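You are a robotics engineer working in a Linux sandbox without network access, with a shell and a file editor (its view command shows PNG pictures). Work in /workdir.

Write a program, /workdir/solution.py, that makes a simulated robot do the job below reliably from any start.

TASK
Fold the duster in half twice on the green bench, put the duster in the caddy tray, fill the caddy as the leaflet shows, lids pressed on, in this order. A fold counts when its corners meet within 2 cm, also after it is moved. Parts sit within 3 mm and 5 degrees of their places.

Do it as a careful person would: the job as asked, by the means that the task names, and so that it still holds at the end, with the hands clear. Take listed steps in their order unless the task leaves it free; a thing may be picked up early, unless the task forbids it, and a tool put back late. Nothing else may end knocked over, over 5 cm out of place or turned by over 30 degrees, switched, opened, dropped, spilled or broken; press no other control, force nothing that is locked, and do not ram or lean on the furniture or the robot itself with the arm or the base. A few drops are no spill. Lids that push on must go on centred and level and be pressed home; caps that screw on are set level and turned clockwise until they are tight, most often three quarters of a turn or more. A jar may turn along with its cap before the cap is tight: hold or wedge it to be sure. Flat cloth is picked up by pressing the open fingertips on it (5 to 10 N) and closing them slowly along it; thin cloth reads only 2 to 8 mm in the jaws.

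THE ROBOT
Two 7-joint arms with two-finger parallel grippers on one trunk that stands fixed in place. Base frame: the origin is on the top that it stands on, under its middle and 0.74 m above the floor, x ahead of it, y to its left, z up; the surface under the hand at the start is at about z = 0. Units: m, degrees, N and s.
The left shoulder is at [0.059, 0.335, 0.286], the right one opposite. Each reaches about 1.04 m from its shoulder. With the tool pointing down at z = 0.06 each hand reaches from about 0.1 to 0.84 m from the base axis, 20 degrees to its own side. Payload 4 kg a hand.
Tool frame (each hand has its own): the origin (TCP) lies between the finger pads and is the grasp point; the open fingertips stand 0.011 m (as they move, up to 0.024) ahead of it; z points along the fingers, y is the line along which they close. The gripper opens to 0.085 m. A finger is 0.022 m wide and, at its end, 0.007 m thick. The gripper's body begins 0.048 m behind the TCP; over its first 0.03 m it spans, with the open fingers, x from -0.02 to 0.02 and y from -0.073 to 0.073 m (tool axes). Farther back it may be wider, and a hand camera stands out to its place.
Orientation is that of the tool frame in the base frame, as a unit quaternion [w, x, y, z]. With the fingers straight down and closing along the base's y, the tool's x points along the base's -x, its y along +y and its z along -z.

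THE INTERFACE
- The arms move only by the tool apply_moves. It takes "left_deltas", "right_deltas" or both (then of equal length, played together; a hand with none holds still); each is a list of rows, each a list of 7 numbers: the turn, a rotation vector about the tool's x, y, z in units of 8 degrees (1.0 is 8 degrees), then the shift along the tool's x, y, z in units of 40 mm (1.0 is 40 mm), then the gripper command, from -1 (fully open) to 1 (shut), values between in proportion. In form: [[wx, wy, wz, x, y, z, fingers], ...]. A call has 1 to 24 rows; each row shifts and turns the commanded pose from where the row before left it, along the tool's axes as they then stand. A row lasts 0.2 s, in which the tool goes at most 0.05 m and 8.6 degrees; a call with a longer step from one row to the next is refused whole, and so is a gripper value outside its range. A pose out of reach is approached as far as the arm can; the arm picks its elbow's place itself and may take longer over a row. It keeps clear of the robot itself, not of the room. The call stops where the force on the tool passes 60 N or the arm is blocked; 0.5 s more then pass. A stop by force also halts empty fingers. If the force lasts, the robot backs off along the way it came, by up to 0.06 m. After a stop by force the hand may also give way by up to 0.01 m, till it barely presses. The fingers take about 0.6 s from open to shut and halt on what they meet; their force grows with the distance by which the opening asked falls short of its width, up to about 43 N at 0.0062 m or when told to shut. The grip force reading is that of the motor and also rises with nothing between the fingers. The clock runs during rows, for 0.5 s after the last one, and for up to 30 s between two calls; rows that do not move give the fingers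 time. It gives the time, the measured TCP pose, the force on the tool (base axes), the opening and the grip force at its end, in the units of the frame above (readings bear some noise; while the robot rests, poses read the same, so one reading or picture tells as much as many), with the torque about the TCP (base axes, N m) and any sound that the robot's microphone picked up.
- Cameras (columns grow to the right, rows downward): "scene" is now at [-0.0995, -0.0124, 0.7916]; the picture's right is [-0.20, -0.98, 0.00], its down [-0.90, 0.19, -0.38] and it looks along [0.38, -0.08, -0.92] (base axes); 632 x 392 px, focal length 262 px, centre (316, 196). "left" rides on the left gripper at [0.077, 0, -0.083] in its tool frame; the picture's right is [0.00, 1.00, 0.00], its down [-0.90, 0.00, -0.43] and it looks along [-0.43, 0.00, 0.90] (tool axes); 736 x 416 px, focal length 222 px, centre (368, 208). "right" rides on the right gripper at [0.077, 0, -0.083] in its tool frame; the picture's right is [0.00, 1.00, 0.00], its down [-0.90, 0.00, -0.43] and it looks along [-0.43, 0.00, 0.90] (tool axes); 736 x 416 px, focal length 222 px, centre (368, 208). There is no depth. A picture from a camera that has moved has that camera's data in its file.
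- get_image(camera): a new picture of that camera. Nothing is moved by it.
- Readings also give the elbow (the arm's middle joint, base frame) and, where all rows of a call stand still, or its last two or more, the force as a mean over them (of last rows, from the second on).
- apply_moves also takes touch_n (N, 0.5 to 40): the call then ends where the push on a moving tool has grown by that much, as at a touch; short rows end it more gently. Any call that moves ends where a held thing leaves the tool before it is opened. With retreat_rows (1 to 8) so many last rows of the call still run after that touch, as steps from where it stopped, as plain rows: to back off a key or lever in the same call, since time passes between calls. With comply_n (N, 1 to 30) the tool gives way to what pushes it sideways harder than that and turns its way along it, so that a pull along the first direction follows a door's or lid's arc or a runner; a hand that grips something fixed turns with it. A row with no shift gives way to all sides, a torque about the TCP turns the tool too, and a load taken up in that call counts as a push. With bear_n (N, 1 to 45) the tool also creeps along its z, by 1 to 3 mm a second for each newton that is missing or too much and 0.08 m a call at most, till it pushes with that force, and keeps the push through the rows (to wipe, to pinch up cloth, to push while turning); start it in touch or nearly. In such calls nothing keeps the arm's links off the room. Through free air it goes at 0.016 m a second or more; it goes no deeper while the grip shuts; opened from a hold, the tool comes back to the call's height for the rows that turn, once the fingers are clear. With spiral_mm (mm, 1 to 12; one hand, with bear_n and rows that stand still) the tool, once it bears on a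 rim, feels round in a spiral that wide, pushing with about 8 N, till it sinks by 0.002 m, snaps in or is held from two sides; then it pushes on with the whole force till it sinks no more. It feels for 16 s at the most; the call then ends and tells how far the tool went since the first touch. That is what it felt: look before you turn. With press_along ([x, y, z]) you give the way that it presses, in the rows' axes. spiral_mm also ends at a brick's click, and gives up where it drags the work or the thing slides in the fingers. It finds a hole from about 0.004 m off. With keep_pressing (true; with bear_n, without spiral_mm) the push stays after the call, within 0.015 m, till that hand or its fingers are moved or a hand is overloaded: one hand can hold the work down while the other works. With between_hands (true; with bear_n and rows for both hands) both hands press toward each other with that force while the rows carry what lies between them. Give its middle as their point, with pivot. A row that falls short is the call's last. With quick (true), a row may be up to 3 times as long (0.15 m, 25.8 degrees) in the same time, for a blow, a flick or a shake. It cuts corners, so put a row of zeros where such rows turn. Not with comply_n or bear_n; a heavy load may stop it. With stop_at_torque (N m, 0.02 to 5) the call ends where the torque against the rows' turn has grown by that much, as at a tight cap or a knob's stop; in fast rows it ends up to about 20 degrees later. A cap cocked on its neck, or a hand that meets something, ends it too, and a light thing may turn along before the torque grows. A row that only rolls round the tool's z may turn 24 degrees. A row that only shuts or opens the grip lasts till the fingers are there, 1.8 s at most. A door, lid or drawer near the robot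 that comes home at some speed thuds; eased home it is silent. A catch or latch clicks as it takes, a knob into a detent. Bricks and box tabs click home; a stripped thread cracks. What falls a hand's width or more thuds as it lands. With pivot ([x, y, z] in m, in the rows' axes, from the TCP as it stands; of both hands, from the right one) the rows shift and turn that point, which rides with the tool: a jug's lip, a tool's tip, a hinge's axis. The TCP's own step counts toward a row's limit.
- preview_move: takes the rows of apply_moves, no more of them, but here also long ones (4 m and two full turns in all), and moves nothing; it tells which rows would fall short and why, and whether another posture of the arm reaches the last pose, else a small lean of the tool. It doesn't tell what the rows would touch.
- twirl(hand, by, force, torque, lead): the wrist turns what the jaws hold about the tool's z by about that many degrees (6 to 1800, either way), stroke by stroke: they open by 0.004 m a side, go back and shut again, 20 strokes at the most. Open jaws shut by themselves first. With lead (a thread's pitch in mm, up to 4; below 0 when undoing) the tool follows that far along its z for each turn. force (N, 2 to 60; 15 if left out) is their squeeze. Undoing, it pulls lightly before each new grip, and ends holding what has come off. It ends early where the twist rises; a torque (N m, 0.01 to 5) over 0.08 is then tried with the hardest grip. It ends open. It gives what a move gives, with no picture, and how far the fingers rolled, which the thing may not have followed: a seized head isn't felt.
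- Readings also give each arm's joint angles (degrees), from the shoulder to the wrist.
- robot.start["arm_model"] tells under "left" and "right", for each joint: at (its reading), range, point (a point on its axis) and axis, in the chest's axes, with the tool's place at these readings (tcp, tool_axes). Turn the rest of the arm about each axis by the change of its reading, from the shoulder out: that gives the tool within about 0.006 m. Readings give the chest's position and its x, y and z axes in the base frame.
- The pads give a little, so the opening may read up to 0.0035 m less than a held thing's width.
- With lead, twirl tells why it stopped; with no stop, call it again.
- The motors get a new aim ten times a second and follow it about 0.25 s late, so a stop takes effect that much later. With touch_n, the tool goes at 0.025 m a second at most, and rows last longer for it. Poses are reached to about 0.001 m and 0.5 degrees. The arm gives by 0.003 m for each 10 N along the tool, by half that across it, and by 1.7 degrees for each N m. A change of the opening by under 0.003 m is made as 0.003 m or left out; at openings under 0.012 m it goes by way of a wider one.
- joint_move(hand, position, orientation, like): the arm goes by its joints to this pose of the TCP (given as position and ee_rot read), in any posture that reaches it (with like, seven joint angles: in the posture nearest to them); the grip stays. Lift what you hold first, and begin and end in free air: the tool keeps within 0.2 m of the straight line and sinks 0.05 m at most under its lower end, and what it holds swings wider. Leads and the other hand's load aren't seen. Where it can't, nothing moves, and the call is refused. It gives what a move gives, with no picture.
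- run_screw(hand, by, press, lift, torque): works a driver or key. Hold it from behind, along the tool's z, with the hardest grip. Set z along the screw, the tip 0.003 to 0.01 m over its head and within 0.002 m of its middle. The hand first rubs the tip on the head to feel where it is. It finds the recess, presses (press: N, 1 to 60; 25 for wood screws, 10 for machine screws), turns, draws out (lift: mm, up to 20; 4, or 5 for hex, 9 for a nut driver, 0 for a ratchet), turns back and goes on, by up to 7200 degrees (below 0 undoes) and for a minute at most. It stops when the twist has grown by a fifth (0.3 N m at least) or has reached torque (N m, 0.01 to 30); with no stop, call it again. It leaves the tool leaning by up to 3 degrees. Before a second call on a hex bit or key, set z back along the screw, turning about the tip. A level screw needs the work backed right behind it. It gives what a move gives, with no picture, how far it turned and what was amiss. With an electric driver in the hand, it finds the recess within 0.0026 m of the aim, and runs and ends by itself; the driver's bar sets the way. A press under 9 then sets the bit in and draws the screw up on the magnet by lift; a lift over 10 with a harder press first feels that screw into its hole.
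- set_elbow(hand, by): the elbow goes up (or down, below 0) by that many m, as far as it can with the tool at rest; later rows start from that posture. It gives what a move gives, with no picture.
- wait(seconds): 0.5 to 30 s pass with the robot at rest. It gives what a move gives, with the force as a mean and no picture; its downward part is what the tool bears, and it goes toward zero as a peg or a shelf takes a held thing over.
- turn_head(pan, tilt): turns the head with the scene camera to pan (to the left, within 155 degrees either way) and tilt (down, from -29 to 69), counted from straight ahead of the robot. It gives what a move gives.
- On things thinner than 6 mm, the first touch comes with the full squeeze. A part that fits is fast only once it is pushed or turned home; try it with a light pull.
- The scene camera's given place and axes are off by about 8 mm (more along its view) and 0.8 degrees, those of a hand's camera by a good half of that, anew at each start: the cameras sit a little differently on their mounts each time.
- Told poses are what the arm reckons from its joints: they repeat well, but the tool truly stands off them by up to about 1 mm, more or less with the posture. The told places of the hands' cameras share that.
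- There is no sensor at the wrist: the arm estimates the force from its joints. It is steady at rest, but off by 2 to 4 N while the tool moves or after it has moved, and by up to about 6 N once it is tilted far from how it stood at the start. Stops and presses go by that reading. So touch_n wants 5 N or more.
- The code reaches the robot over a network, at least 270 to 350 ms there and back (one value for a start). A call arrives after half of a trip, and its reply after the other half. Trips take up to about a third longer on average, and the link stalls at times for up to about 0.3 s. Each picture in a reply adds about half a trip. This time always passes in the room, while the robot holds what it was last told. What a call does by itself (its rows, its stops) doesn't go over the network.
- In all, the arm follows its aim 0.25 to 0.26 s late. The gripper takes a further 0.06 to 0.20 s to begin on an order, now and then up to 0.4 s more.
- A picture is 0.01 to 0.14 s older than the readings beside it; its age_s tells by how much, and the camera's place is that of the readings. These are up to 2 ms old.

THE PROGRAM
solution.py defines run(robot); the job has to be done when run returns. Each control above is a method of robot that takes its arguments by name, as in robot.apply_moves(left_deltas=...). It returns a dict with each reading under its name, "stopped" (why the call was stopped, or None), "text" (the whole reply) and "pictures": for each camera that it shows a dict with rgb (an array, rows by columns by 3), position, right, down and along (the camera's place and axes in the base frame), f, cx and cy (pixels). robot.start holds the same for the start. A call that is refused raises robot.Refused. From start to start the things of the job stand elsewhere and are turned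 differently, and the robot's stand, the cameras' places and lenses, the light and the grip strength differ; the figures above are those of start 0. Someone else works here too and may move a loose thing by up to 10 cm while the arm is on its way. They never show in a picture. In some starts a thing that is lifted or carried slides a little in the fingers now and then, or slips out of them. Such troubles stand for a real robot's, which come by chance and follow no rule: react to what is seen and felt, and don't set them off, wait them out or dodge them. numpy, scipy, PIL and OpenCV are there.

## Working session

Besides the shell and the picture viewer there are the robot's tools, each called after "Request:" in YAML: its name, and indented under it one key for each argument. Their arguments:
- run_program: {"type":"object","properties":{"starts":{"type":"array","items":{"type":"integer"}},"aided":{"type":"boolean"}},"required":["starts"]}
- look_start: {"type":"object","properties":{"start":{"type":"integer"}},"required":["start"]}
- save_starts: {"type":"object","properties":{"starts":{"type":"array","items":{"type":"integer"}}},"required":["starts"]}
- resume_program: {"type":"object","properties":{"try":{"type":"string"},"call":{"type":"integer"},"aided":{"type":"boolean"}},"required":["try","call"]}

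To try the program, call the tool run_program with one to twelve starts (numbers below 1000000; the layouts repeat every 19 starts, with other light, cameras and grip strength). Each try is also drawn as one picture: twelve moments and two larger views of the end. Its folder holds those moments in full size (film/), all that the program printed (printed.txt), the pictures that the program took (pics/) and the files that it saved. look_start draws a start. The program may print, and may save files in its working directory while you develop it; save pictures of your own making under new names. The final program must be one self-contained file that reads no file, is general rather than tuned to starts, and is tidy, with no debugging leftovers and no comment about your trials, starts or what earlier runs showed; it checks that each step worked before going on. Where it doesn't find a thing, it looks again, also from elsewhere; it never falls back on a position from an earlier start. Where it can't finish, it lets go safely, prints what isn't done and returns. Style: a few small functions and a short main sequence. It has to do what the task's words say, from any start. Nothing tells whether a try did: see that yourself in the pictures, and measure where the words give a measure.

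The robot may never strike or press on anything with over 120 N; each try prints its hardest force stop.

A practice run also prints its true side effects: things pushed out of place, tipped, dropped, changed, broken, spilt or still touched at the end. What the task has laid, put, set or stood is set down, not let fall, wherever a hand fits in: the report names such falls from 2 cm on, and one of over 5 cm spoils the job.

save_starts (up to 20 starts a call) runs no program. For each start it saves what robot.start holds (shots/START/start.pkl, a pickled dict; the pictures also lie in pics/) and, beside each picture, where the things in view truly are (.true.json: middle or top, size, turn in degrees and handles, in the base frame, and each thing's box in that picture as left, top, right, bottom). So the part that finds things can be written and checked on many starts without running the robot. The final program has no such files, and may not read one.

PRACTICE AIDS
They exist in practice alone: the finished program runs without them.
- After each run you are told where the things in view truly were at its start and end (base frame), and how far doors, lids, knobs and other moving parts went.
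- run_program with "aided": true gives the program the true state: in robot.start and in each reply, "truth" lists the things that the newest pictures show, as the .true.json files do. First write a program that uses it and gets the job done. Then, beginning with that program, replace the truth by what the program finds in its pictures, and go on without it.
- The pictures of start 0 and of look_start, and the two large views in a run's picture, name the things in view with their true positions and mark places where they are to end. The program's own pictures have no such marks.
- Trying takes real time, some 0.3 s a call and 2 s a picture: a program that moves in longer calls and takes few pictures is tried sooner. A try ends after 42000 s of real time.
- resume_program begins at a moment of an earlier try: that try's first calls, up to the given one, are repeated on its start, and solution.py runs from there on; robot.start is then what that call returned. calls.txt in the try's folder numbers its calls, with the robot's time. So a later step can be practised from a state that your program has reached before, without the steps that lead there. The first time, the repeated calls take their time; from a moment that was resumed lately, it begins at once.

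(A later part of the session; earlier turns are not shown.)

```bash
cd /workdir && python3 dev/seq.py 101 2>&1 | cut -c1-900; cat dev/notes.py; cat dev/views.py
```

```text
247 29:.25 d 49:.6 d 64:.98hhhh Q14 81:.99hhhh Q5 98:.99hhhh Q6 115:1.0hhhh 139:L2g[2,4] sk1.4 G[39,128,128,43] 173:L4g12 192:L4g12 DONE 1033 2/0 1/0 1/0 1/0 1/0 1/0 1/0 1/0 1/0 gap 11 [-4,83,-5]
248 33:.2 P[19] 56:.34 d 69:.57 d 83:.84h-h- d 97:.86hh- d 111:.89hh T52[37] 131:.85h-h d 149:.89hh d 163:.9hh T56[33] 183:.87h-h d 197:.89hh d 211:.9hh T54[33] 231:.86h-h d 248:.89hh d 262:.9hh d 276:.89hh d 290:.9hh s19F+[19,19] 315:.77 d 329:.8 S-[22,22] 354:.8 d 369:.8 d 383:.8 d 397:.8 428:L2g[31,10] sk-2.0 G[39,134,127,41] 462:L4g22 483:g32 H[63] 499:.25 d 512:.25 d 528:.25 d 542:.27 d
250 29:.23 d 50:.54 d 64:.81h-hh d 78:.91hhh d 96:.91h-hh d 110:.92hhh d 128:.92hhh S-[24,49] 153:.8 d 170:1.0hhhh d 184:1.0hhhh 214:L2g[1,4] sk0.3 G[39,129,129,56] 249:L4g18 270:L4g20 DONE 1021 1/0 2/0 1/0 1/0 0/0 0/0 1/0 1/0 1/0 gap 19 [-8,88,-4]
251 29:.21 d 49:.54 d 63:.95hhh d 77:.97hh-h T38[37] 97:.92hhh d 111:.99hh-h d 126:.99hh-h T22x[28] 146:.94hhh d 160:1.0hhhh 184:L2g[11,4] sk1.1 G[39,113,128,28] G[39,113,127,37] 230:L4g24 249:L4g21 !brush does not sit DONE 1157 1/0 1/0 1/0 0/0 0/0 1/0 1/0 1/0 1/0 gap 21 [-13,82,-5]
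252 29:.25 d 49:.55 d 63:.95hh-h d 82:.96hhh T40[60] 103:.91hh-h d 117:.98hhhh Q6 134:1.0hhhh 158:L2g[10,7] sk-0.3 G[39,129,129,48] 192:L4g12 211:L4g7 DONE 1073 1/0 1/0 1/0 1/0 1/0 1/0 1/0 1/0 0/0 gap 7 [-8,86,-5]
253 31:.25 d 50:.55 d 64:.98hhhh Q20 82:.99hhhh 107:L2g[2,3] sk1.1 G[39,127,128,44] 141:L4g15 160:L4g12 DONE 842 2/0 1/0 1/0 1/0 1/0 0/0 0/0 1/0 1/0 gap 12 [-6,82,-5]
255 34:.25 d 53:.57 d 67:.98hhhh Q21 84:1.0hhhh 108:L2g[2,2] sk-0.1 G[39,126,128,37] 142:g36 d 162:g35 s10-[19,43] 192:L4g144 212:g79 H[40] 228:.37 d 242:.43 d 256:.45 s21+[47,47] 283:.51 d 298:.59 d 312:.59 s19+[19,93] 339:.66 d 353:.66 s18+[25,25] 379:.83hh d 395:.94hh d 409:.95hh T26[37] 429:.95hh d 443:.96hhh d 459:.98hhh T7x[19] 479:.94hhh d 493:.96hhh d 510:.97hhh T16x[19] 530:.93hhh d 544:.98hhh d 558:.97hhh d 572:.97hhh d
256 32:.22 d 51:.49 d 65:.73 d 79:.87hhh d 92:.95hh-h d 106:.99hhhh 134:L2g[2,3] sk0.0 G[39,128,129,64] 168:L4g15 189:L4g14 DONE 817 1/0 1/0 0/0 1/0 0/0 1/0 1/0 1/0 1/0 gap 14 [-12,81,-5]
258 31:.25 d 51:.54 d 65:.84hhh d 80:.98hh-h d 95:.96hhh d 114:.98hhh T44[65] 137:.95hhh d 151:1.0hhhh 177:L2g[11,2] sk-0.6 G[39,130,127,51] 213:L4g13 234:L4g9 DONE 877 2/0 2/0 1/0 1/0 0/0 0/0 1/0 1/0 1/0 gap 9 [-7,88,-5]
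259 32:.21 P[16] 52:.38 d 66:.73 d 80:.74 d 97:.77 d 111:.92-hhh d 126:.97hhhh Q27 143:1.0hhhh 168:L2g[5,10] sk-2.0 G[39,129,123,35] 202:g19 d 222:L4g14 s10-[47,55] 250:.54 d 264:.58 d 278:.59 d 293:.61 d 307:.62 s9+[47,66] 336:.51 d 350:.56 d 364:.59 d 378:.6 d 392:.59 s14+[23,70] 419:.59 d 433:.68 d 447:.73 d 461:.77 d 480:.77 d 494:.78 d 510:.79 s18F+[74,43] 535:.7 d 551:.75 d
260 29:.21 P[0] !duster is not in 52:.22 d 71:.49 d 85:.8 d 99:.96hhhh Q21 116:1.0hhhh 140:L2g[4,3] sk1.8 G[39,127,129,24] G[39,115,114,37] 186:g26 d 206:g25 H[24] 222:.44 d 236:.49 d 250:.5 s24-[27,20] 274:.43 d 288:.5 d 302:.5 s24-[51,17] 326:.44 d 340:.47 d 355:.51 d 369:.51 s23-[75,17] 394:.49 d 407:.5 H[20] 422:.28 d 435:.3 H[61] 451:.3 d 466:.31 s14-[68,54] !duster is not in 494:.18 d 508:.21 d 523:.21 s12+[27,71] 552:.28 d 566:.3 d
262 30:.23 d 53:.59 d 67:.91hhh d 81:.96hhhh d 96:.97hhhh Q17 114:1.0hhhh 138:L2g[5,4] sk0.5 G[39,128,128,43] 172:L4g15 191:L4g17 DONE 922 1/0 2/0 1/0 1/0 0/0 1/0 1/0 1/0 0/0 gap 16 [-3,84,-5]
STARTS={0: [0.4246, 0.1769, 0.2967], 1: [0.4418, 0.1262, 0.2593], 2: [0.4563, 0.056, 0.2677], 3: [0.4394, 0.1358, 0.2863], 4: [0.4511, 0.089, 0.2742], 5: [0.4522, 0.0832, 0.3067], 6: [0.3758, 0.0249, 0.2672], 7: [0.4154, 0.1979, 0.2984], 8: [0.3738, 0.0318, 0.3255], 9: [0.4453, 0.1134, 0.2506], 10: [0.5443, 0.2646, 0.2614], 11: [0.4461, 0.1124, 0.2299], 12: [0.5435, 0.009, 0.3041], 13: [0.4335, 0.1531, 0.2801], 14: [0.5361, 0.0898, 0.2304], 15: [0.3685, 0.0771, 0.3325], 16: [0.4225, 0.181, 0.3017], 17: [0.4461, 0.1124, 0.2301], 18: [0.5351, 0.0937, 0.2929]}
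def which(rig): return min(STARTS,key=lambda s:norm(np.subtract(STARTS[s],rig.robot.start['left_position'])))
def mm(a): return str(np.round(np.array(a)*1000).astype(int).tolist()).replace(', ',',')
def tc(rig):
    t=true_things(rig,'duster') if rig.robot.truth else None
    return (np.array(t[0]['own_corners']),t[0]) if t else (None,None)
def cnote(rig,tag,hands,cam='left'):
    if not rig.robot.truth: return
    rig.robot.get_image(camera=cam); C,t=tc(rig)
    if C is None: return
    log('   ',tag,rig.robot.n,[rig.width(h) for h in hands],mm(C-tips_of(rig,list(hands))[0]*[1,1,0]))
def vnote(rig,view):
    C,t=tc(rig); s=''; layers=view.layers
    if C is not None:
        D=norm(C[:,None]-C); s=f"open {t['lies_open']} "
        if layers==2: s+='GAP '+mm([np.sort(D[i])[1] for i in (1,3)])+' z'+mm(C[:,2])
        elif layers==4 or D.max()<.08: s+='GAP '+mm(D.max())+' '+mm(C-C[2]*[1,1,0])
        elif t['lies_open']>.8: s+=f'D{norm(C[0]-C[2])*1000:.0f}/{norm(C[1]-C[3])*1000:.0f} q{np.ptp(norm(view.quad[:2]-view.quad[2:]))*1000:.0f} a{view.area:.3f} off '+mm([norm((C-q)[:,:2]).min() for q in view.quad])+' z'+mm(C[:,2])+' '+''.join('h' if c.hemmed else '-' for c in view.corners)
        else: s+=' '.join(f"{np.argmin(norm(C-c.point))}{'h' if c.hemmed else '-'}{norm(C-c.point).min()*1000:.0f}" for c in view.corners)
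    log('VIEW',rig.robot.n,'t',round(rig.robot.t),'L',layers,mm(view.middle[:2]-[0,rig.room.board[1,3]]),*([mm(view.size),'w',mm(view.waviness),'hem',mm(view.hem_depth)] if view.waviness<.03 else []),s)
def truth_of(rig,part,m):
    T=rig.robot.truth or []; T=T['things'] if isinstance(T,dict) else T
    T=[t for t in T if t['name'].split()[-1]==part.name.split()[-1] and t['name'].split()[0] in('small','polish','shine') and ('bottle' not in part.name or part.name in t['name'])]
    return min(T,key=lambda t:norm(m-t['centre'])) if T else None
def note(rig,tag,part,frame,q,ref):
    m=part.middle(frame); T=truth_of(rig,part,m)
    log(' ',tag,rig.robot.n,'q',round(q,2),'d',((m-part.middle(ref))*1000).round(1),'ang',round(angle_between(frame[:3,2],ref[:3,2]),1),*(['true-est',((T['centre']-m)*1000).round(1),'tilt',T['tilt']] if T else []))
def xnote(rig):
    if not rig.robot.truth: return log('DONE',round(rig.robot.t))
    rig.robot.get_image(camera='scene'); T=rig.robot.truth; c=np.array([t for t in T if t['name']=='care caddy'][0]['centre']); out=[]
    for p in rig.parts:
        g=level(c)+p.middle(p.home); t=truth_of(rig,p,g); out.append(f"{norm(g-t['centre'])*1000:.0f}/{t['tilt']}" if t else '?')
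    C,t=tc(rig); log('DONE',round(rig.robot.t),*out,*(['gap',mm(norm(C[:,None]-C).max()),mm(np.subtract(t['centre'],c))] if t else []))
def pnote(rig,part):
    if not rig.robot.truth: return
    if part.frame is None: return log('  est none',part.name)
    m=part.middle(part.frame); T=truth_of(rig,part,m)
    log('  est',part.name,mm(m-rig.room.board[:3,3]),'tilt',round(angle_between(part.frame[:3,2],Z)),'dir',round(bearing(part.frame[:3,2])),*(['true-est',mm(T['centre']-m),T['tilt'],T['yaw']] if T else []))
def lower_middle(self, middle, inward):
    """The middle of the doubled duster's lower layer along its open edge. Where that layer juts out, the hems look wider."""
    depths, offset = np.arange(-0.012, 0.023, 0.0005), 0
    for along in np.outer([1, -1], np.cross(Z, inward)):
        lines = middle + np.outer(SIDE / 2 - depths, along) + np.arange(0.014, 0.04, 0.002)[:, None, None] * inward
        hem = self.at(self.any_hem + self.flat_hem, lines).mean(axis=0).clip(0.201) - 0.2
        offset += along * (np.average(depths, weights=hem) + 0.0005 * self.at(self.mask, lines).mean(axis=0).sum())
    return middle + np.clip(offset, -0.004, 0.004)
def hem_distances(picture, tips):
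    """How far off the nearest hems lie to either side of the left one of two pinches. A pinch that takes too much of a layer draws its hem in."""
    along, steps = unit(level(tips[0] - tips[1])), np.arange(0.08, 0.16, 0.001)
    starts = level(tips[0], 0.004) - np.arange(0, 0.02, 0.004)[:, None, None] * along
    strips = np.array([starts + np.outer(side * steps, np.cross(along, Z)) for side in (1, -1)])
    hem = redness(sample(picture.rgb, picture.project(strips))) > 0.25
    return np.median(steps[hem.argmax(axis=-1)], axis=1)
# calibrated overviews of recorded runs, cached: for key,P,d in views('029','030')
import sys,re,os; sys.path.insert(0,'/workdir/dev')
from t_top import *
def pair(r,n):
    I=[i for i,x in enumerate(r.shots) if x['cam']=='left' and x['call']<=n][-2:]
    d=[t for t in r.shots[I[-1]]['truth'] or [] if t['name']=='duster']
    return [r.pic(i) for i in I],(d[0] if d else None)
def opened(run):
    r=Rec(ns,run); L=open(run+'/log.txt').read(); v=np.array(eval(re.search(r'calibrate left (\[.*?\])',L)[1]))/1000
    i=[i for i,x in enumerate(r.shots) if x['cam']=='left'][0]; p=r.pic(i)
    r.rig.mount['left']=pose(apply(r.rig.tool('left'),CAMERA)-p.camera[:3,3]),nudge(v[3:])
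    return r,L
def centre(P,d): return d['centre'] if d else TopView(P,P[1].camera[:3,3]*[1,1,0]).middle
def views(*runs):
    for run in sorted(sum([glob.glob(f'/workdir/runs/{x}_start*') for x in runs],[])):
        if "calibrate left" not in open(run+"/log.txt").read(): continue
        r,L=opened(run)
        for n in map(int,re.findall(r'VIEW (\d+)',L)):
            P,d=pair(r,n); yield f"{run.split('start')[1]}/{n}",P,d
if __name__=='__main__':   # views.py RUN cols scale S:calls
    out=[]
    for arg in sys.argv[4:]:
        s,cs=arg.split(':'); r,L=opened(f'runs/{sys.argv[1]}_start{s}')
        for n in map(int,cs.split(',')):
            P,d=pair(r,n); V=TopView(P,centre(P,d)); out.append(show(V,P[1:],d and d['own_corners'],text=f'{s}/{n}'))
    k=float(sys.argv[3]); cv2.imwrite('v/a.png',cv2.resize(grid(out,int(sys.argv[2])),None,fx=k,fy=k,interpolation=cv2.INTER_AREA))
```

```bash
cd /workdir && ls runs/101_start255; head -60 runs/101_start255/log.txt | cut -c1-260
```

```text
calls.pkl
calls.txt
film
film.png
log.txt
pics
printed.txt
solution.py
[   51]   calibrate right [-4.9, -7.1, -0.3, -1.1, 4.1, -3.1, -4.3, -0.1, 4.0] [0.87, 0.84, 0.78, 0.86, 0.88]
[   54]   caddy [0.0, -0.0, 0.1] [1256.0, 1438.0]
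[  109]   survey 18 []
[  109]   est black tin [-165,62,26] tilt 0 dir -153 true-est [0,0,0] 0 -90.0
[  132]   calibrate left [-0.7, 0.3, 0.1, 4.1, -3.8, 3.1, -2.2, 2.0, 3.9] [0.81, 0.69]
[  147] VIEW 34 t 98 L None [339,537] [168,116,176,158] w 17 hem 39 open 0.25 3h2 2-39
[  152]   drag [349,443] [650,350]
[  156]   agree 0.97
[  189] VIEW 53 t 127 L None [517,441] [170,270,217,244] w 25 hem 5 open 0.57 0h2 3h3 1h1
[  189]   drag [419,337] [280,230]
[  194]   agree 0.98
[  226] VIEW 67 t 151 L None [424,363] [286,284,289,295] w 3 hem 5 open 0.98 D421/404 q21 a0.981 off [4,7,4,4] z[1,1,1,2] hhhh
[  237]   agree 0.96
[  240] ACT Q21
[  266] VIEW 84 t 184 L None [421,369] [289,289,293,294] w 1 hem 4 open 1.0 D417/416 q5 a1.003 off [3,4,5,3] z[1,1,1,2] hhhh
[  266]   leans [-3, 3]
[  274]   agree 0.98
[  344]   shut 94 [(0.0028, 3), (0.0031, 3)]
[  345]     pinched 95 [0.0028, 0.0031] [[-137,-272,1],[-125,25,1],[133,19,1],[124,-278,1]]
[  375]     hung 98 [0.0028, 0.0019] [[-200,-188,29],[3,25,35],[7,22,28],[-190,-196,26]]
[  399]     laid 100 [0.0028, 0.0019] [[-289,-101,3],[-77,105,3],[-78,106,1],[-288,-101,1]]
[  427] VIEW 108 t 245 L 2 [382,440] [147,293,150,296] w 1 hem 4 open 0.51 GAP [2,2] z[3,3,1,1]
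[  427] ACT sk-0.1
[  427]   leans [3, 6]
[  439]   agree 0.98
[  490]   shut 119 [(0.0031, 6)]
[  581]   shut 125 [(0.0037, 3)]
[  589]     pinched 127 [0.0037, 0.0031] [[-109,-79,2],[78,106,3],[75,110,1],[-108,-81,1]]
[  592] ACT G[39,126,128,37]
[  638]     hung 131 [0.0037, 0.0031] [[-8,23,36],[24,21,39],[23,19,37],[3,3,18]]
[  683]     laid 133 [0.0037, 0.0031] [[-131,31,1],[-115,30,1],[-127,33,1],[-146,13,1]]
[  722] VIEW 142 t 324 L None [340,318] [153,166,149,150] w 2 hem 15 open 0.27 GAP 36 [[-4,-3,1],[12,-3,1],[0,0,1],[-20,-20,1]]
[  728]   drag [414,240] [650,350]
[  733]   agree 0.96
[  795] VIEW 162 t 353 L None [557,368] [159,171,148,146] w 1 hem 19 open 0.28 GAP 35 [[7,-6,3],[12,4,1],[0,0,1],[2,-30,3]]
[  814]   agree 0.97
[  883]   shut 175 [(0.0019, 26), (0.0043, 17)]
[  886]     pinched 176 [0.0019, 0.0043] [[-27,-1,11],[-32,2,1],[-33,5,1],[-43,-36,5]]
[  886] ACT s10-[19,43]
[  955]     up 0.099 -1 180 [0.0019, 0.004] [[-24,15,271],[-34,-76,155],[-41,-27,210],[-39,-26,234]]
[ 1068] VIEW 192 t 424 L 4 [400,444] [144,152,136,139] w 6 hem 5 open 0.24 GAP 144 [[-52,9,1],[45,-97,1],[0,0,2],[-18,-40,1]]
[ 1074]   agree 0.97
[ 1105]   shut 200 [(0.0015, 20)]
[ 1180]     laid 204 [0.0015] [[-136,97,44],[-126,147,19],[-150,116,45],[-159,81,48]]
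[ 1208] VIEW 212 t 467 L None [395,76] [193,137,153,158] w 17 hem 41 open 0.29 GAP 79 [[13,-19,44],[23,31,19],[0,0,45],[-9,-35,49]]
[ 1305]   shut 217 [(0.004, 0)]
[ 1305] ACT H[40]
[ 1383] VIEW 228 t 514 L None [445,414] [169,276,65,298] w 24 hem 45 open 0.37 0h3 3-118 2-109
[ 1383]   drag [615,374] [650,350]
[ 1389]   agree 0.99
[ 1419] VIEW 242 t 537 L None [482,394] [189,231,170,343] w 27 hem 50 open 0.43 0h2 2-118 2-99
[ 1419]   drag [361,360] [280,230]
[ 1425]   agree 0.97
[ 1464] VIEW 256 t 563 L None [386,285] [185,193,223,347] w 27 hem 50 open 0.45 0h2 2-115 2-94
[ 1473]   agree 0.97
[ 1524]   shut 266 [(0.0047, 0), (0.0047, 1)]
[ 1526]     pinched 267 [0.0047, 0.0047] [[27,-19,1],[-203,-80,2],[-240,-74,1],[-225,-71,1]]
[ 1526] ACT s21+[47,47]
[ 1563]     up 0.211 1 272 [0.0025, 0.0043] [[12,20,255],[29,-221,270],[38,-237,49],[20,-238,242]]
[ 1625] VIEW 283 t 627 L None [472,398] [405,218,102,230] w 21 hem 38 open 0.51 2h8 0h3
```

```bash
cd /workdir && for s in 247 250 251 252 253 255 256 258 259 260 262 248; do echo == $s; grep -A12 -m1 'ACT sk' runs/101_start$s/log.txt | grep -E 'pinched|hung|laid|VIEW|ACT G' | cut -c9-200; done
```

```text
== 247
    pinched 158 [0.0043, 0.0032] [[-111,-78,3],[78,106,3],[79,109,1],[-109,-77,1]]
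ACT G[39,128,128,43]
    hung 162 [0.0043, 0.0032] [[-2,26,34],[11,20,34],[12,22,29],[-1,21,30]]
    laid 164 [0.0041, 0.0032] [[-134,29,6],[-122,25,1],[-132,25,2],[-132,26,4]]
VIEW 173 t 360 L 4 [345,317] [148,152,148,151] w 1 hem 4 open 0.27 GAP 12 [[0,4,6],[10,0,1],[0,0,2],[0,1,4]]
    laid 184 [0.0032] [[-127,129,24],[-120,134,19],[-127,133,20],[-129,128,23]]
== 250
    pinched 234 [0.0056, 0.0056] [[-110,-76,5],[77,108,4],[77,111,2],[-108,-79,3]]
ACT G[39,129,129,56]
    hung 238 [0.0053, 0.0032] [[-11,24,34],[10,17,31],[10,19,26],[-13,16,27]]
    laid 240 [0.0053, 0.0032] [[-132,30,7],[-119,26,1],[-136,23,1],[-136,23,7]]
VIEW 249 t 523 L 4 [318,316] [150,153,149,151] w 1 hem 6 open 0.27 GAP 18 [[4,7,6],[17,3,1],[0,0,1],[0,0,6]]
    laid 261 [0.0049] [[-124,135,26],[-119,143,19],[-133,135,20],[-132,131,26]]
== 251
    pinched 203 [0.0028, 0.0048] [[-110,-79,3],[62,96,10],[76,105,1],[-109,-83,1]]
ACT G[39,113,128,28]
    pinched 215 [0.0037, 0.0048] [[-109,-77,2],[56,96,10],[69,105,1],[-108,-80,1]]
ACT G[39,113,127,37]
    hung 219 [0.0037, 0.0048] [[-6,28,37],[18,24,47],[8,25,36],[0,21,30]]
    laid 221 [0.0037, 0.0048] [[-132,29,8],[-112,32,1],[-131,28,5],[-134,27,7]]
VIEW 230 t 479 L 4 [343,319] [150,152,144,150] w 2 hem 6 open 0.26 GAP 24 [[-1,1,8],[19,4,1],[0,0,6],[-3,-2,7]]
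== 252
    pinched 177 [0.0048, 0.004] [[-109,-80,3],[77,107,5],[80,104,1],[-104,-78,1]]
ACT G[39,129,129,48]
    hung 181 [0.0048, 0.0036] [[-4,25,34],[15,20,35],[6,17,35],[5,20,32]]
    laid 183 [0.0048, 0.0036] [[-133,27,5],[-123,22,1],[-129,17,3],[-133,22,4]]
VIEW 192 t 397 L 4 [343,315] [150,153,148,151] w 1 hem 5 open 0.26 GAP 12 [[-4,10,5],[6,5,1],[0,0,3],[-4,6,4]]
    laid 203 [0.0056] [[-130,133,24],[-125,134,19],[-129,129,21],[-131,131,22]]
== 253
    pinched 126 [0.0044, 0.0031] [[-112,-76,3],[80,107,3],[78,110,1],[-110,-77,1]]
ACT G[39,127,128,44]
    hung 130 [0.0041, 0.0031] [[-3,29,38],[8,18,32],[7,23,31],[-1,21,30]]
    laid 132 [0.0041, 0.0031] [[-132,30,6],[-119,26,1],[-131,27,2],[-134,26,3]]
VIEW 141 t 308 L 4 [345,317] [148,152,148,151] w 1 hem 6 open 0.27 GAP 15 [[-1,3,5],[12,-1,1],[0,0,2],[-3,-2,3]]
    laid 152 [0.0031] [[-128,128,24],[-121,133,19],[-129,132,19],[-132,127,22]]
== 255
    pinched 127 [0.0037, 0.0031] [[-109,-79,2],[78,106,3],[75,110,1],[-108,-81,1]]
ACT G[39,126,128,37]
    hung 131 [0.0037, 0.0031] [[-8,23,36],[24,21,39],[23,19,37],[3,3,18]]
    laid 133 [0.0037, 0.0031] [[-131,31,1],[-115,30,1],[-127,33,1],[-146,13,1]]
VIEW 142 t 324 L None [340,318] [153,166,149,150] w 2 hem 15 open 0.27 GAP 36 [[-4,-3,1],[12,-3,1],[0,0,1],[-20,-20,1]]
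VIEW 162 t 353 L None [557,368] [159,171,148,146] w 1 hem 19 open 0.28 GAP 35 [[7,-6,3],[12,4,1],[0,0,1],[2,-30,3]]
== 256
    pinched 153 [0.0064, 0.0052] [[-111,-79,3],[78,108,3],[79,111,1],[-110,-80,1]]
ACT G[39,128,129,64]
    hung 157 [0.006, 0.0052] [[-5,27,32],[14,19,32],[12,18,26],[-2,20,25]]
    laid 159 [0.006, 0.0048] [[-134,30,5],[-123,26,1],[-136,24,2],[-138,26,4]]
VIEW 168 t 347 L 4 [317,318] [150,154,148,151] w 1 hem 6 open 0.27 GAP 15 [[2,6,5],[13,2,1],[0,0,2],[-2,2,4]]
    laid 180 [0.0043] [[-132,130,24],[-127,133,19],[-138,128,21],[-139,127,23]]
== 258
    pinched 198 [0.0051, 0.0032] [[-109,-76,2],[81,107,3],[82,101,1],[-109,-78,1]]
ACT G[39,130,127,51]
    hung 202 [0.0051, 0.0032] [[-6,29,37],[15,21,34],[10,13,32],[-8,23,30]]
    laid 204 [0.0051, 0.0032] [[-130,31,4],[-123,27,1],[-130,18,2],[-133,28,2]]
VIEW 213 t 450 L 4 [319,317] [149,153,147,151] w 1 hem 6 open 0.27 GAP 13 [[0,13,4],[7,9,1],[0,0,2],[-3,10,2]]
    laid 225 [0.0044] [[-122,137,24],[-121,140,19],[-125,132,21],[-128,136,22]]
== 259
    pinched 187 [0.0035, 0.0023] [[80,107,3],[80,105,1],[-108,-80,1],[-99,-76,3]]
ACT G[39,129,123,35]
    hung 191 [0.0035, 0.0023] [[9,23,34],[6,19,31],[-7,16,29],[-9,13,40]]
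    laid 193 [0.0035, 0.0023] [[-119,33,1],[-129,27,2],[-136,24,3],[-128,21,6]]
VIEW 202 t 430 L None [344,317] [158,152,142,150] w 1 hem 16 open 0.26 GAP 19 [[17,9,1],[7,3,2],[0,0,3],[8,-3,6]]
VIEW 222 t 464 L 4 [581,500] [156,154,142,151] w 4 hem 12 open 0.27 GAP 14 [[12,7,1],[2,0,2],[0,0,4],[8,-4,6]]
== 260
    pinched 159 [0.0024, 0.0031] [[-107,-80,3],[81,103,3],[94,109,1],[-109,-93,1]]
ACT G[39,127,129,24]
    pinched 171 [0.0037, 0.0031] [[-103,-60,1],[59,101,3],[66,106,1],[-107,-81,1]]
ACT G[39,115,114,37]
    hung 175 [0.0031, 0.0031] [[-15,38,55],[9,22,40],[8,21,31],[-2,21,31]]
    laid 177 [0.0031, 0.0031] [[-113,40,2],[-118,27,1],[-133,23,1],[-134,26,2]]
VIEW 186 t 398 L None [345,319] [159,162,144,150] w 1 hem 17 open 0.28 GAP 26 [[20,17,1],[15,3,1],[0,0,1],[0,3,2]]
== 262
    pinched 157 [0.0043, 0.0032] [[-110,-79,3],[76,108,5],[74,111,1],[-108,-79,1]]
ACT G[39,128,128,43]
    hung 161 [0.0041, 0.0032] [[-7,26,36],[10,17,32],[3,23,32],[-3,21,31]]
    laid 163 [0.0041, 0.0032] [[-131,30,6],[-119,24,1],[-132,24,4],[-132,26,6]]
VIEW 172 t 355 L 4 [345,317] [150,153,148,151] w 2 hem 7 open 0.26 GAP 15 [[1,7,6],[13,0,1],[0,0,4],[0,2,5]]
    laid 183 [0.0032] [[-125,130,24],[-115,139,19],[-124,135,22],[-127,128,23]]
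== 248
    pinched 447 [0.0041, 0.003] [[-110,-80,1],[67,83,1],[80,103,1],[-105,-75,8]]
ACT G[39,134,127,41]
    hung 451 [0.0041, 0.003] [[-9,25,29],[0,15,40],[9,19,36],[-19,20,37]]
    laid 453 [0.0041, 0.003] [[-136,28,7],[-130,17,1],[-116,25,1],[-130,24,18]]
VIEW 462 t 987 L 4 [319,316] [149,154,147,150] w 2 hem 7 open 0.26 GAP 22 [[-19,3,7],[-13,-8,1],[0,0,1],[-14,-2,18]]
    laid 474 [0.003] [[-126,116,33],[-118,126,19],[-107,137,19],[-123,114,36]]
```

```bash
cd /workdir && ls runs/101_start255/pics | head -80 | tr '\n' ' '; cat dev/t_top.py; cat dev/replay.py; cat dev/exp30.py; cat dev/exp_res.py
```

```text
000_left.json 000_left.png 000_right.json 000_right.png 000_scene.json 000_scene.png 001_scene.json 001_scene.png 002_scene.json 002_scene.png 010_right.json 010_right.png 012_right.json 012_right.png 018_right.json 018_right.png 020_right.json 020_right.png 023_right.json 023_right.png 030_left.json 030_left.png 033_left.json 033_left.png 043_left.json 043_left.png 045_left.json 045_left.png 048_left.json 048_left.png 050_left.json 050_left.png 052_left.json 052_left.png 056_left.json 056_left.png 066_left.json 066_left.png 068_left.json 068_left.png 072_left.json 072_left.png 083_left.json 083_left.png 085_left.json 085_left.png 092_left.json 092_left.png 103_left.json 103_left.png 105_left.json 105_left.png 112_left.json 112_left.png 119_left.json 119_left.png 122_left.json 122_left.png 125_left.json 125_left.png 132_left.json 132_left.png 134_left.json 134_left.png 141_left.json 141_left.png 156_left.json 156_left.png 157_left.json 157_left.png 160_left.json 160_left.png 163_left.json 163_left.png 171_left.json 171_left.png 173_left.json 173_left.png 175_left.json 175_left.png import sys; sys.path.insert(0,'/workdir/dev')
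from rec import *
ns=load_src(); globals().update({k:v for k,v in ns.items() if k[:2]!='__'})
def show(V,pics,truth=None,half=.19,scale=1,text=''):
    st=np.arange(half,-half,-.001/scale); g=np.stack(np.meshgrid(st,st,[0],indexing='ij'),-1)[:,:,0]+level(V.middle,V.origin[2])
    im=np.mean([sample(bgr(p),p.project(g)) for p in pics],0).astype(np.uint8); px=lambda P:(half-(np.array(P)-V.middle)[...,[1,0]])*1000*scale
    dots(im,px(V.outline[::6]),(255,255,255))
    if truth is not None:
        for k,q in enumerate(px(truth)): dots(im,q,(255,0,255),r=2); cv2.putText(im,f'{k}:{truth[k][2]*1000:.0f}',tuple((q+[3,-3+8*(k%2)]).astype(int)),0,.35,(255,0,255),1)
    for c in V.corners:
        for s in c.sides: cv2.line(im,tuple(px(c.point).astype(int)),tuple(px(c.point+.02*s).astype(int)),(255,0,0) if c.hemmed else (255,255,0),2)
    cv2.putText(im,f'{text} {(V.size*1000).round()} w{V.waviness*1000:.0f} h{V.hem_depth*1000:.0f}',(3,12),0,.42,(255,255,255),1); return im
def grid(ims,n):
    ims=ims+[ims[0]*0]*(-len(ims)%n); return np.vstack([np.hstack(ims[i:i+n]) for i in range(0,len(ims),n)])
if __name__=='__main__':
    out=[]
    for run in sorted(glob.glob('runs/013_start*'))+sorted(glob.glob('runs/012_start[0125]')):
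        r=Rec(ns,run); I=[i for i,x in enumerate(r.shots) if x['cam']=='left' and x['meta']['position'][2]>.3 and x['meta']['position'][1]>.2]
        if not I: continue
        r.pic(I[0])
        for i in I[-1:] if '013' in run else I:
            p=r.pic(i); d=[t for t in r.shots[i]['truth'] if t['name']=='duster'][0]; V=TopView([p],d['centre']); out.append(show(V,[p],d['own_corners'],text=run[5:]))
            print(run[5:],[((np.array(c.info[0])*100).astype(int).tolist(),round(c.info[1]),round(1000*norm(c.point-d['own_corners']).min())) for c in V.free_corners()])
    cv2.imwrite('v/a.png',grid(out[:20],5))
# replay.py RUNDIR... : play a run's own solution.py against its recorded replies; dumps in-hand and after-put looks
import sys,os,glob,pickle,types,cv2,numpy as np,tempfile; sys.path.insert(0,'/workdir/dev')
from rec import calls
class Done(BaseException): pass
class Replay:
    class Refused(Exception): pass
    def __init__(s,run):
        s.c=calls(run); s.start=dict(s.c[0][2],pictures={}); s.k=0; f=sorted(f for f in glob.glob(run+'/pics/*.png') if '/000_' not in f); s.files=iter(f[len(f)-sum(c[0]=='get_image' for c in s.c):])
    def __getattr__(s,n):
        def f(**kw):
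            s.k+=1
            if s.k>=len(s.c) or s.c[s.k][0]!=n: print('diverged' if s.k<len(s.c) else 'end',s.k,file=sys.stderr); raise Done
            d=dict(s.c[s.k][2]); d['pictures']={c:dict(m,rgb=cv2.imread(next(s.files))[:,:,::-1]) for c,m in d['cams'].items()} if n=='get_image' else {}
            return d
        return f
for run in map(os.path.abspath,sys.argv[1:]):
    os.chdir(tempfile.mkdtemp()); m=types.ModuleType('sol'); sys.modules['sol']=m; ns=m.__dict__; exec(open(run+'/solution.py').read(),ns); out=[]; last={}
    look,cg,la=ns['look'],ns['check_grip'],ns['look_at']
    def look2(rig,c): last['p']=look(rig,c); return last['p']
    def pack(rig,part,**k):
        p=last['p']; t=ns['truth_of'](rig,part,part.middle(part.frame))
        out.append(dict(k,name=part.name,n=rig.robot.n,tool=rig.tool('right'),truth=t,caddy=rig.room.caddy,pic=(p.rgb.astype(np.float16),p.camera,p.focal,p.centre,p.free)))
    def cg2(rig,move):
        g=move.grip.copy()
        try: cg(rig,move)
        finally: pack(rig,move.part,kind='held',grip=g,home=move.homeward)
    def la2(rig,part,spreads):
        f=part.frame.copy()
        try: la(rig,part,spreads)
        finally: pack(rig,part,kind='put' if spreads[3]==.05 else 'pre',frame=f)
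    ns.update(look=look2,check_grip=cg2,look_at=la2,print=lambda *a,**k:None)
    try: ns['run'](Replay(run))
    except Done: pass
    pickle.dump(out,open('/workdir/dev/dumps/'+os.path.basename(run)+'.pkl','wb')); print(run,len(out),flush=True)
import fcntl
def pop():
    with open('/workdir/dev/queue.txt','r+') as f:
        fcntl.flock(f,fcntl.LOCK_EX); L=f.read().splitlines(); f.seek(0); f.truncate(); f.write('\n'.join(L[1:])+'\n')
    return L[0].split()
EX=dict(s=0,i=0,yaw=0,o=40,f=5,roll=0,lean=0,end=0,rz=0,inw=0)
def pins(rig,tag,a):
    rig.robot.get_image(camera='left'); C,t=tc(rig); u=heading(45); v=heading(135)
    log('    #',tag,[rig.width(h) for h in HANDS],'u',mm((C-a)@u),'v',mm((C-a)@v),'z',mm(C[:,2]),'tip',mm((tips_of(rig)[0]-a)@np.array([u,v,Z]).T))
@guarded
def run(robot):
    src,*args=pop(); st0=pickle.load(open(f'/workdir/runs/{src}/calls.pkl','rb'))[2]; robot.start.update(arm_model=st0['arm_model'])
    rig=Rig(Spy(robot)); log('ACT',','.join(args)); EX.update({a.split('=')[0]:float(a.split('=')[1]) for a in args})
    rig.opening.update(left=.04,right=0); g=shifted(rig.tool('left'),-.045*Z); a=apply(g,Z*fingertip(0)); u=heading(45); v=heading(135)
    pins(rig,'start',a)
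    g=shifted(about(a,spun(EX['yaw'])@spun(EX['roll'],v)@spun(EX['lean'],u))@g,(EX['s']*u-EX['i']*v)/1000)
    if EX['o']!=40: rig.jaws({'left':EX['o']/1000})
    if EX['rz']: rig.glide({'right':[shifted(rig.tool('right'),EX['rz']/1000*Z)]},.05)
    rig.glide({'left':[shifted(g,.02*Z),shifted(g,.005*Z)]},.05)
    shut_on(rig,['left'],on_top(rig,['left'],EX['f']),{'left':shifted(g,(EX['end']*u-EX['inw']*v)/1000+.003*Z)} if EX['end'] or EX['inw'] else None)
    rig.glide({'left':[shifted(rig.tool('left'),.012*Z)]},.05); pins(rig,'lifted',a)
import os,re,glob
def resumed(robot,src):
    """rig for a resumed try"""
    st0=pickle.load(open(f'/workdir/runs/{src}/calls.pkl','rb'))[2]; robot.start.update(arm_model=st0['arm_model'])
    rig=Rig(Spy(robot)); rig.robot.get_image(camera='scene')
    c=level(true_things(rig,'care caddy')[0]['centre']); L=true_things(rig,'caddy leaflet')[0]['centre'][1]-c[1]; rig.room=Room(pose(c),pose(c),(L-.225,L+.225))
    text=open(f'/workdir/runs/{src}/log.txt').read()
    for h in HANDS:
        v=np.array(eval(re.search(r'calibrate '+h+r' (\[.*?\])',text)[1]))/1000
        shot=rig.robot.get_image(camera=h)['pictures'][h]
        rig.mount[h]=pose(apply(rig.tool(h),CAMERA)-shot['position']),nudge(v[3:])
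    rig.robot.get_image(camera='left')
    return rig,level(true_things(rig,'duster')[0]['centre'])
def guarded(f):
    def run(robot):
        try: f(robot)
        except SystemExit: pass
        except Exception:
            import traceback; log('CRASH',traceback.format_exc())
    return run
```

```bash
cd /workdir && python3 dev/views.py 101 4 0.9 260:186,206,222,236,250,274,288,302,326,340,355,369 2>&1 | tail -3; grep -nE 'VIEW|up |pinched|ACT' runs/101_start260/log.txt | sed -n 14,45p | cut -c1-220
```

```text
38:[  819]     pinched 171 [0.0037, 0.0031] [[-103,-60,1],[59,101,3],[66,106,1],[-107,-81,1]]
39:[  825] ACT G[39,115,114,37]
42:[  971] VIEW 186 t 398 L None [345,319] [159,162,144,150] w 1 hem 17 open 0.28 GAP 26 [[20,17,1],[15,3,1],[0,0,1],[0,3,2]]
45:[ 1050] VIEW 206 t 431 L None [560,370] [152,162,146,146] w 1 hem 20 open 0.27 GAP 25 [[12,21,4],[10,11,1],[0,0,1],[2,-2,3]]
47:[ 1105] ACT H[24]
48:[ 1193] VIEW 222 t 474 L None [445,404] [238,107,216,461] w 28 hem 58 open 0.44 0-39 1-3
51:[ 1238] VIEW 236 t 497 L None [372,484] [288,297,93,335] w 15 hem 54 open 0.49 0-43 1h3
54:[ 1283] VIEW 250 t 523 L None [480,511] [238,73,245,422] w 14 hem 55 open 0.5 0-32 1h2
57:[ 1364]     pinched 261 [0.0027, 0.002] [[189,-19,32],[-27,22,1],[-55,-258,14],[-37,-33,5]]
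58:[ 1364] ACT s24-[27,20]
59:[ 1397]     up 0.235 -1 263 [0.0027, 0.002] [[61,-9,72],[-16,15,249],[35,-254,238],[-25,-43,276]]
60:[ 1469] VIEW 274 t 581 L None [410,457] [84,225,399,209] w 16 hem 54 open 0.43 0-41 1h3 3-17
63:[ 1500] VIEW 288 t 604 L None [379,482] [293,297,245,169] w 15 hem 55 open 0.5 0-43 1h3
66:[ 1535] VIEW 302 t 631 L None [483,509] [288,295,318,102] w 13 hem 55 open 0.5 0-31 1h3
69:[ 1584]     pinched 313 [0.0051, 0.0017] [[185,-19,23],[-25,22,2],[-36,-268,11],[-26,-31,12]]
70:[ 1584] ACT s24-[51,17]
71:[ 1604]     up 0.237 -1 315 [0.002, 0.0017] [[57,4,89],[-12,19,250],[26,-262,241],[-29,-39,267]]
72:[ 1650] VIEW 326 t 689 L None [402,451] [292,276,224,171] w 15 hem 56 open 0.44 0-41 1h3
75:[ 1672] VIEW 340 t 712 L None [376,481] [299,299,216,175] w 16 hem 56 open 0.47 0-43 1h3
78:[ 1712] VIEW 355 t 743 L None [483,505] [287,296,535,119] w 13 hem 57 open 0.51 0-33 1h3
81:[ 1742] VIEW 369 t 767 L None [404,520] [289,296,205,210] w 14 hem 56 open 0.51 0-34 1h3
84:[ 1799]     pinched 380 [0.0075, 0.0017] [[161,80,22],[-32,9,10],[111,-246,15],[-20,-44,5]]
85:[ 1799] ACT s23-[75,17]
86:[ 1833]     up 0.235 -1 383 [0.0031, 0.0017] [[60,-7,101],[-15,18,254],[25,-264,240],[-24,-41,269]]
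87:[ 1904] VIEW 394 t 832 L None [409,453] [292,287,214,204] w 12 hem 59 open 0.49 1h2
90:[ 1931] VIEW 407 t 855 L None [379,482] [289,297,218,189] w 13 hem 58 open 0.5 0-42 1h3
92:[ 1973] ACT H[20]
93:[ 2045] VIEW 422 t 896 L None [472,425] [115,291,175,149] w 18 hem 24 open 0.28 2-4 3-29 0-16
96:[ 2099] VIEW 435 t 920 L None [646,509] [133,230,91,224] w 11 hem 24 open 0.3 2-10 0-16
98:[ 2181] ACT H[61]
99:[ 2291] VIEW 451 t 972 L None [496,431] [241,43,172,341] w 22 hem 67 open 0.3 1-41
102:[ 2343] VIEW 466 t 1004 L None [550,503] [255,55,165,339] w 23 hem 68 open 0.31 2-9 3-101 1-42
```

View /workdir/v/a.png

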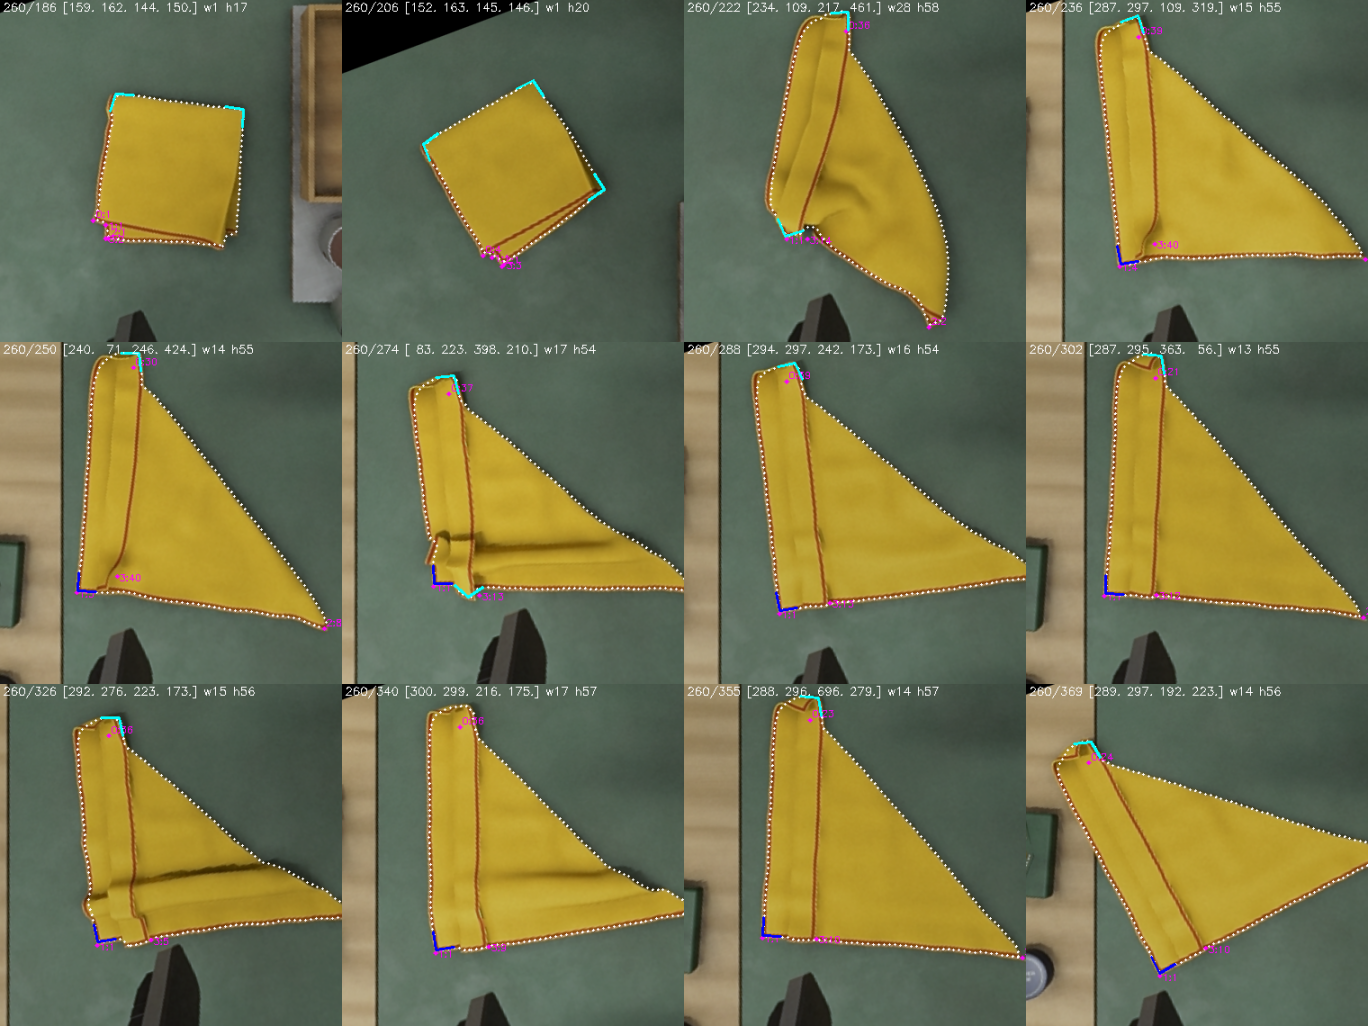

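```bash
cd /workdir && cat dev/rec.py | head -50; cat > dev/shots.py <<'E'
# shots.py cols scale RUN_S:calls ... raw pictures at those calls
import sys; sys.path.insert(0,'/workdir/dev')
from t_top import *
out=[]
for arg in sys.argv[3:]:
    s,cs=arg.split(':'); a,b=s.split('_'); r=Rec(ns,f'runs/{a}_start{b}')
    for n in map(int,cs.split(',')):
        i=[i for i,x in enumerate(r.shots) if x['call']<=n][-1]; p=r.pic(i); im=np.ascontiguousarray(bgr(p)).astype(np.uint8)
        for t in r.shots[i]['truth'] or []:
            if t['name']=='duster':
                for k,q in enumerate(p.project(np.array(t['own_corners']))): cv2.putText(im,str(k),tuple(q.astype(int)),0,.35,(255,0,255),1)
        im=cv2.resize(im,(736,416)); cv2.putText(im,f'{s}/{n}',(3,14),0,.5,(255,255,255),1); out.append(im)
k=float(sys.argv[2]); cv2.imwrite('v/a.png',cv2.resize(grid(out,int(sys.argv[1])),None,fx=k,fy=k,interpolation=cv2.INTER_AREA))
E
python3 dev/shots.py 3 0.75 101_255:127,131,133 101_247:158,162,164 101_260:159,171,175
```

```text
# recorded pictures of a run, as Picture objects
import sys,glob,json,pickle,cv2,numpy as np; sys.path.insert(0,'/workdir/dev')
from off import load_src
from mont import mont
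def calls(run):
    f=open(run+'/calls.pkl','rb'); out=[]
    try:
        while True: out.append(pickle.load(f))
    except (EOFError,pickle.UnpicklingError): return out
class Stub:
    def __init__(s,start): s.start=start
class Rec:
    def __init__(s,ns,run):
        s.ns=ns; s.run=run; s.calls=calls(run); st=s.calls[0][2]; st.setdefault('arm_model',pickle.load(open('/workdir/shots/0/start.pkl','rb'))['arm_model']); s.rig=ns['Rig'](Stub(st)); s.shots=[]; files=sorted(f for f in glob.glob(run+'/pics/*.png') if '/000_' not in f); files=files[len(files)-sum(c[0]=='get_image' for c in s.calls):]; k=0; state=st; s.truth={}
        for i,(n,kw,d) in enumerate(s.calls):
            if 'left_position' in d: state=d
            t=d.get('truth') or []; t=t['things'] if isinstance(t,dict) else t
            for x in t:
                if 'centre' in x: s.truth.setdefault((x['name'],tuple(x['centre'])),x)
            if n=='get_image': s.shots.append(dict(cam=kw['camera'],file=files[k],state=state,meta=d['cams'][kw['camera']],truth=t,call=i)); k+=1
    def pic(s,i):
        x=s.shots[i]; s.rig.state=x['state']; return s.ns['picture_of'](s.rig,x['cam'],dict(x['meta'],rgb=cv2.imread(x['file'])[:,:,::-1]))
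    def pics(s,cam): return [s.pic(i) for i,x in enumerate(s.shots) if x['cam']==cam]
    def true(s,name): return [t for t in s.truth.values() if t['name']==name]
def bgr(p,scale=1):
    im=np.clip(p.rgb[:,:,::-1]*170,0,255).astype(np.uint8)
    return cv2.resize(im,None,fx=scale,fy=scale,interpolation=cv2.INTER_CUBIC) if scale!=1 else im.copy()
def dots(im,px,col,scale=1,r=1):
    for u,v in (np.asarray(px).reshape(-1,2)+.5)*scale-.5:
        if -50<u<9000 and -50<v<9000: cv2.circle(im,(int(round(u*4)),int(round(v*4))),r*4,col,-1,cv2.LINE_AA if r>1 else 8,2)
def draw(ns,im,p,shape,frame,col=(255,0,255),scale=1,r=1):
    e=shape.edges(ns['apply'](np.linalg.inv(frame),p.camera[:3,3]))[0]; dots(im,p.project(ns['apply'](frame,e)),col,scale,r)
PAL={'green':(60,120,60),'grey':(170,170,170),'wood':(70,130,190),'amber':(0,140,255),'yellow':(0,255,255),'blue':(255,80,0),'cream':(230,255,255),'red':(0,0,255),'brown':(30,50,110),'black':(0,0,0),'metal':(255,200,200),'gold':(0,200,200)}
def classes(ns,p): 
    im=(np.einsum('chw,ck->hwk',p.chances,np.array([PAL.get(c,(0,0,0)) for c in ns['COLOURS']],np.float32))+(1-p.chance(*[c for c in ns['COLOURS'] if c in PAL]))[...,None]*[255,0,255]).clip(0,255).astype(np.uint8); return im
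def calibrated(ns,s,run=None,hands=('right',)):
    r=Rec(ns,run or f'runs/013_start{s}'); rig=r.rig; rig.room=ns['find_room']([r.pic(0)]); out={}
    for h in hands:
        I=[i for i,x in enumerate(r.shots) if x['cam']==h]
        if not run: I=I[:1]+I[2:] if h=='right' else I[1:4]
        P=[];T=[]
        for i in I: P.append(r.pic(i)); T.append(rig.tool(h))
        ns['calibrate'](rig,h,P,T,.02 if h=='right' else .002); out[h]=P
    return r,out
```

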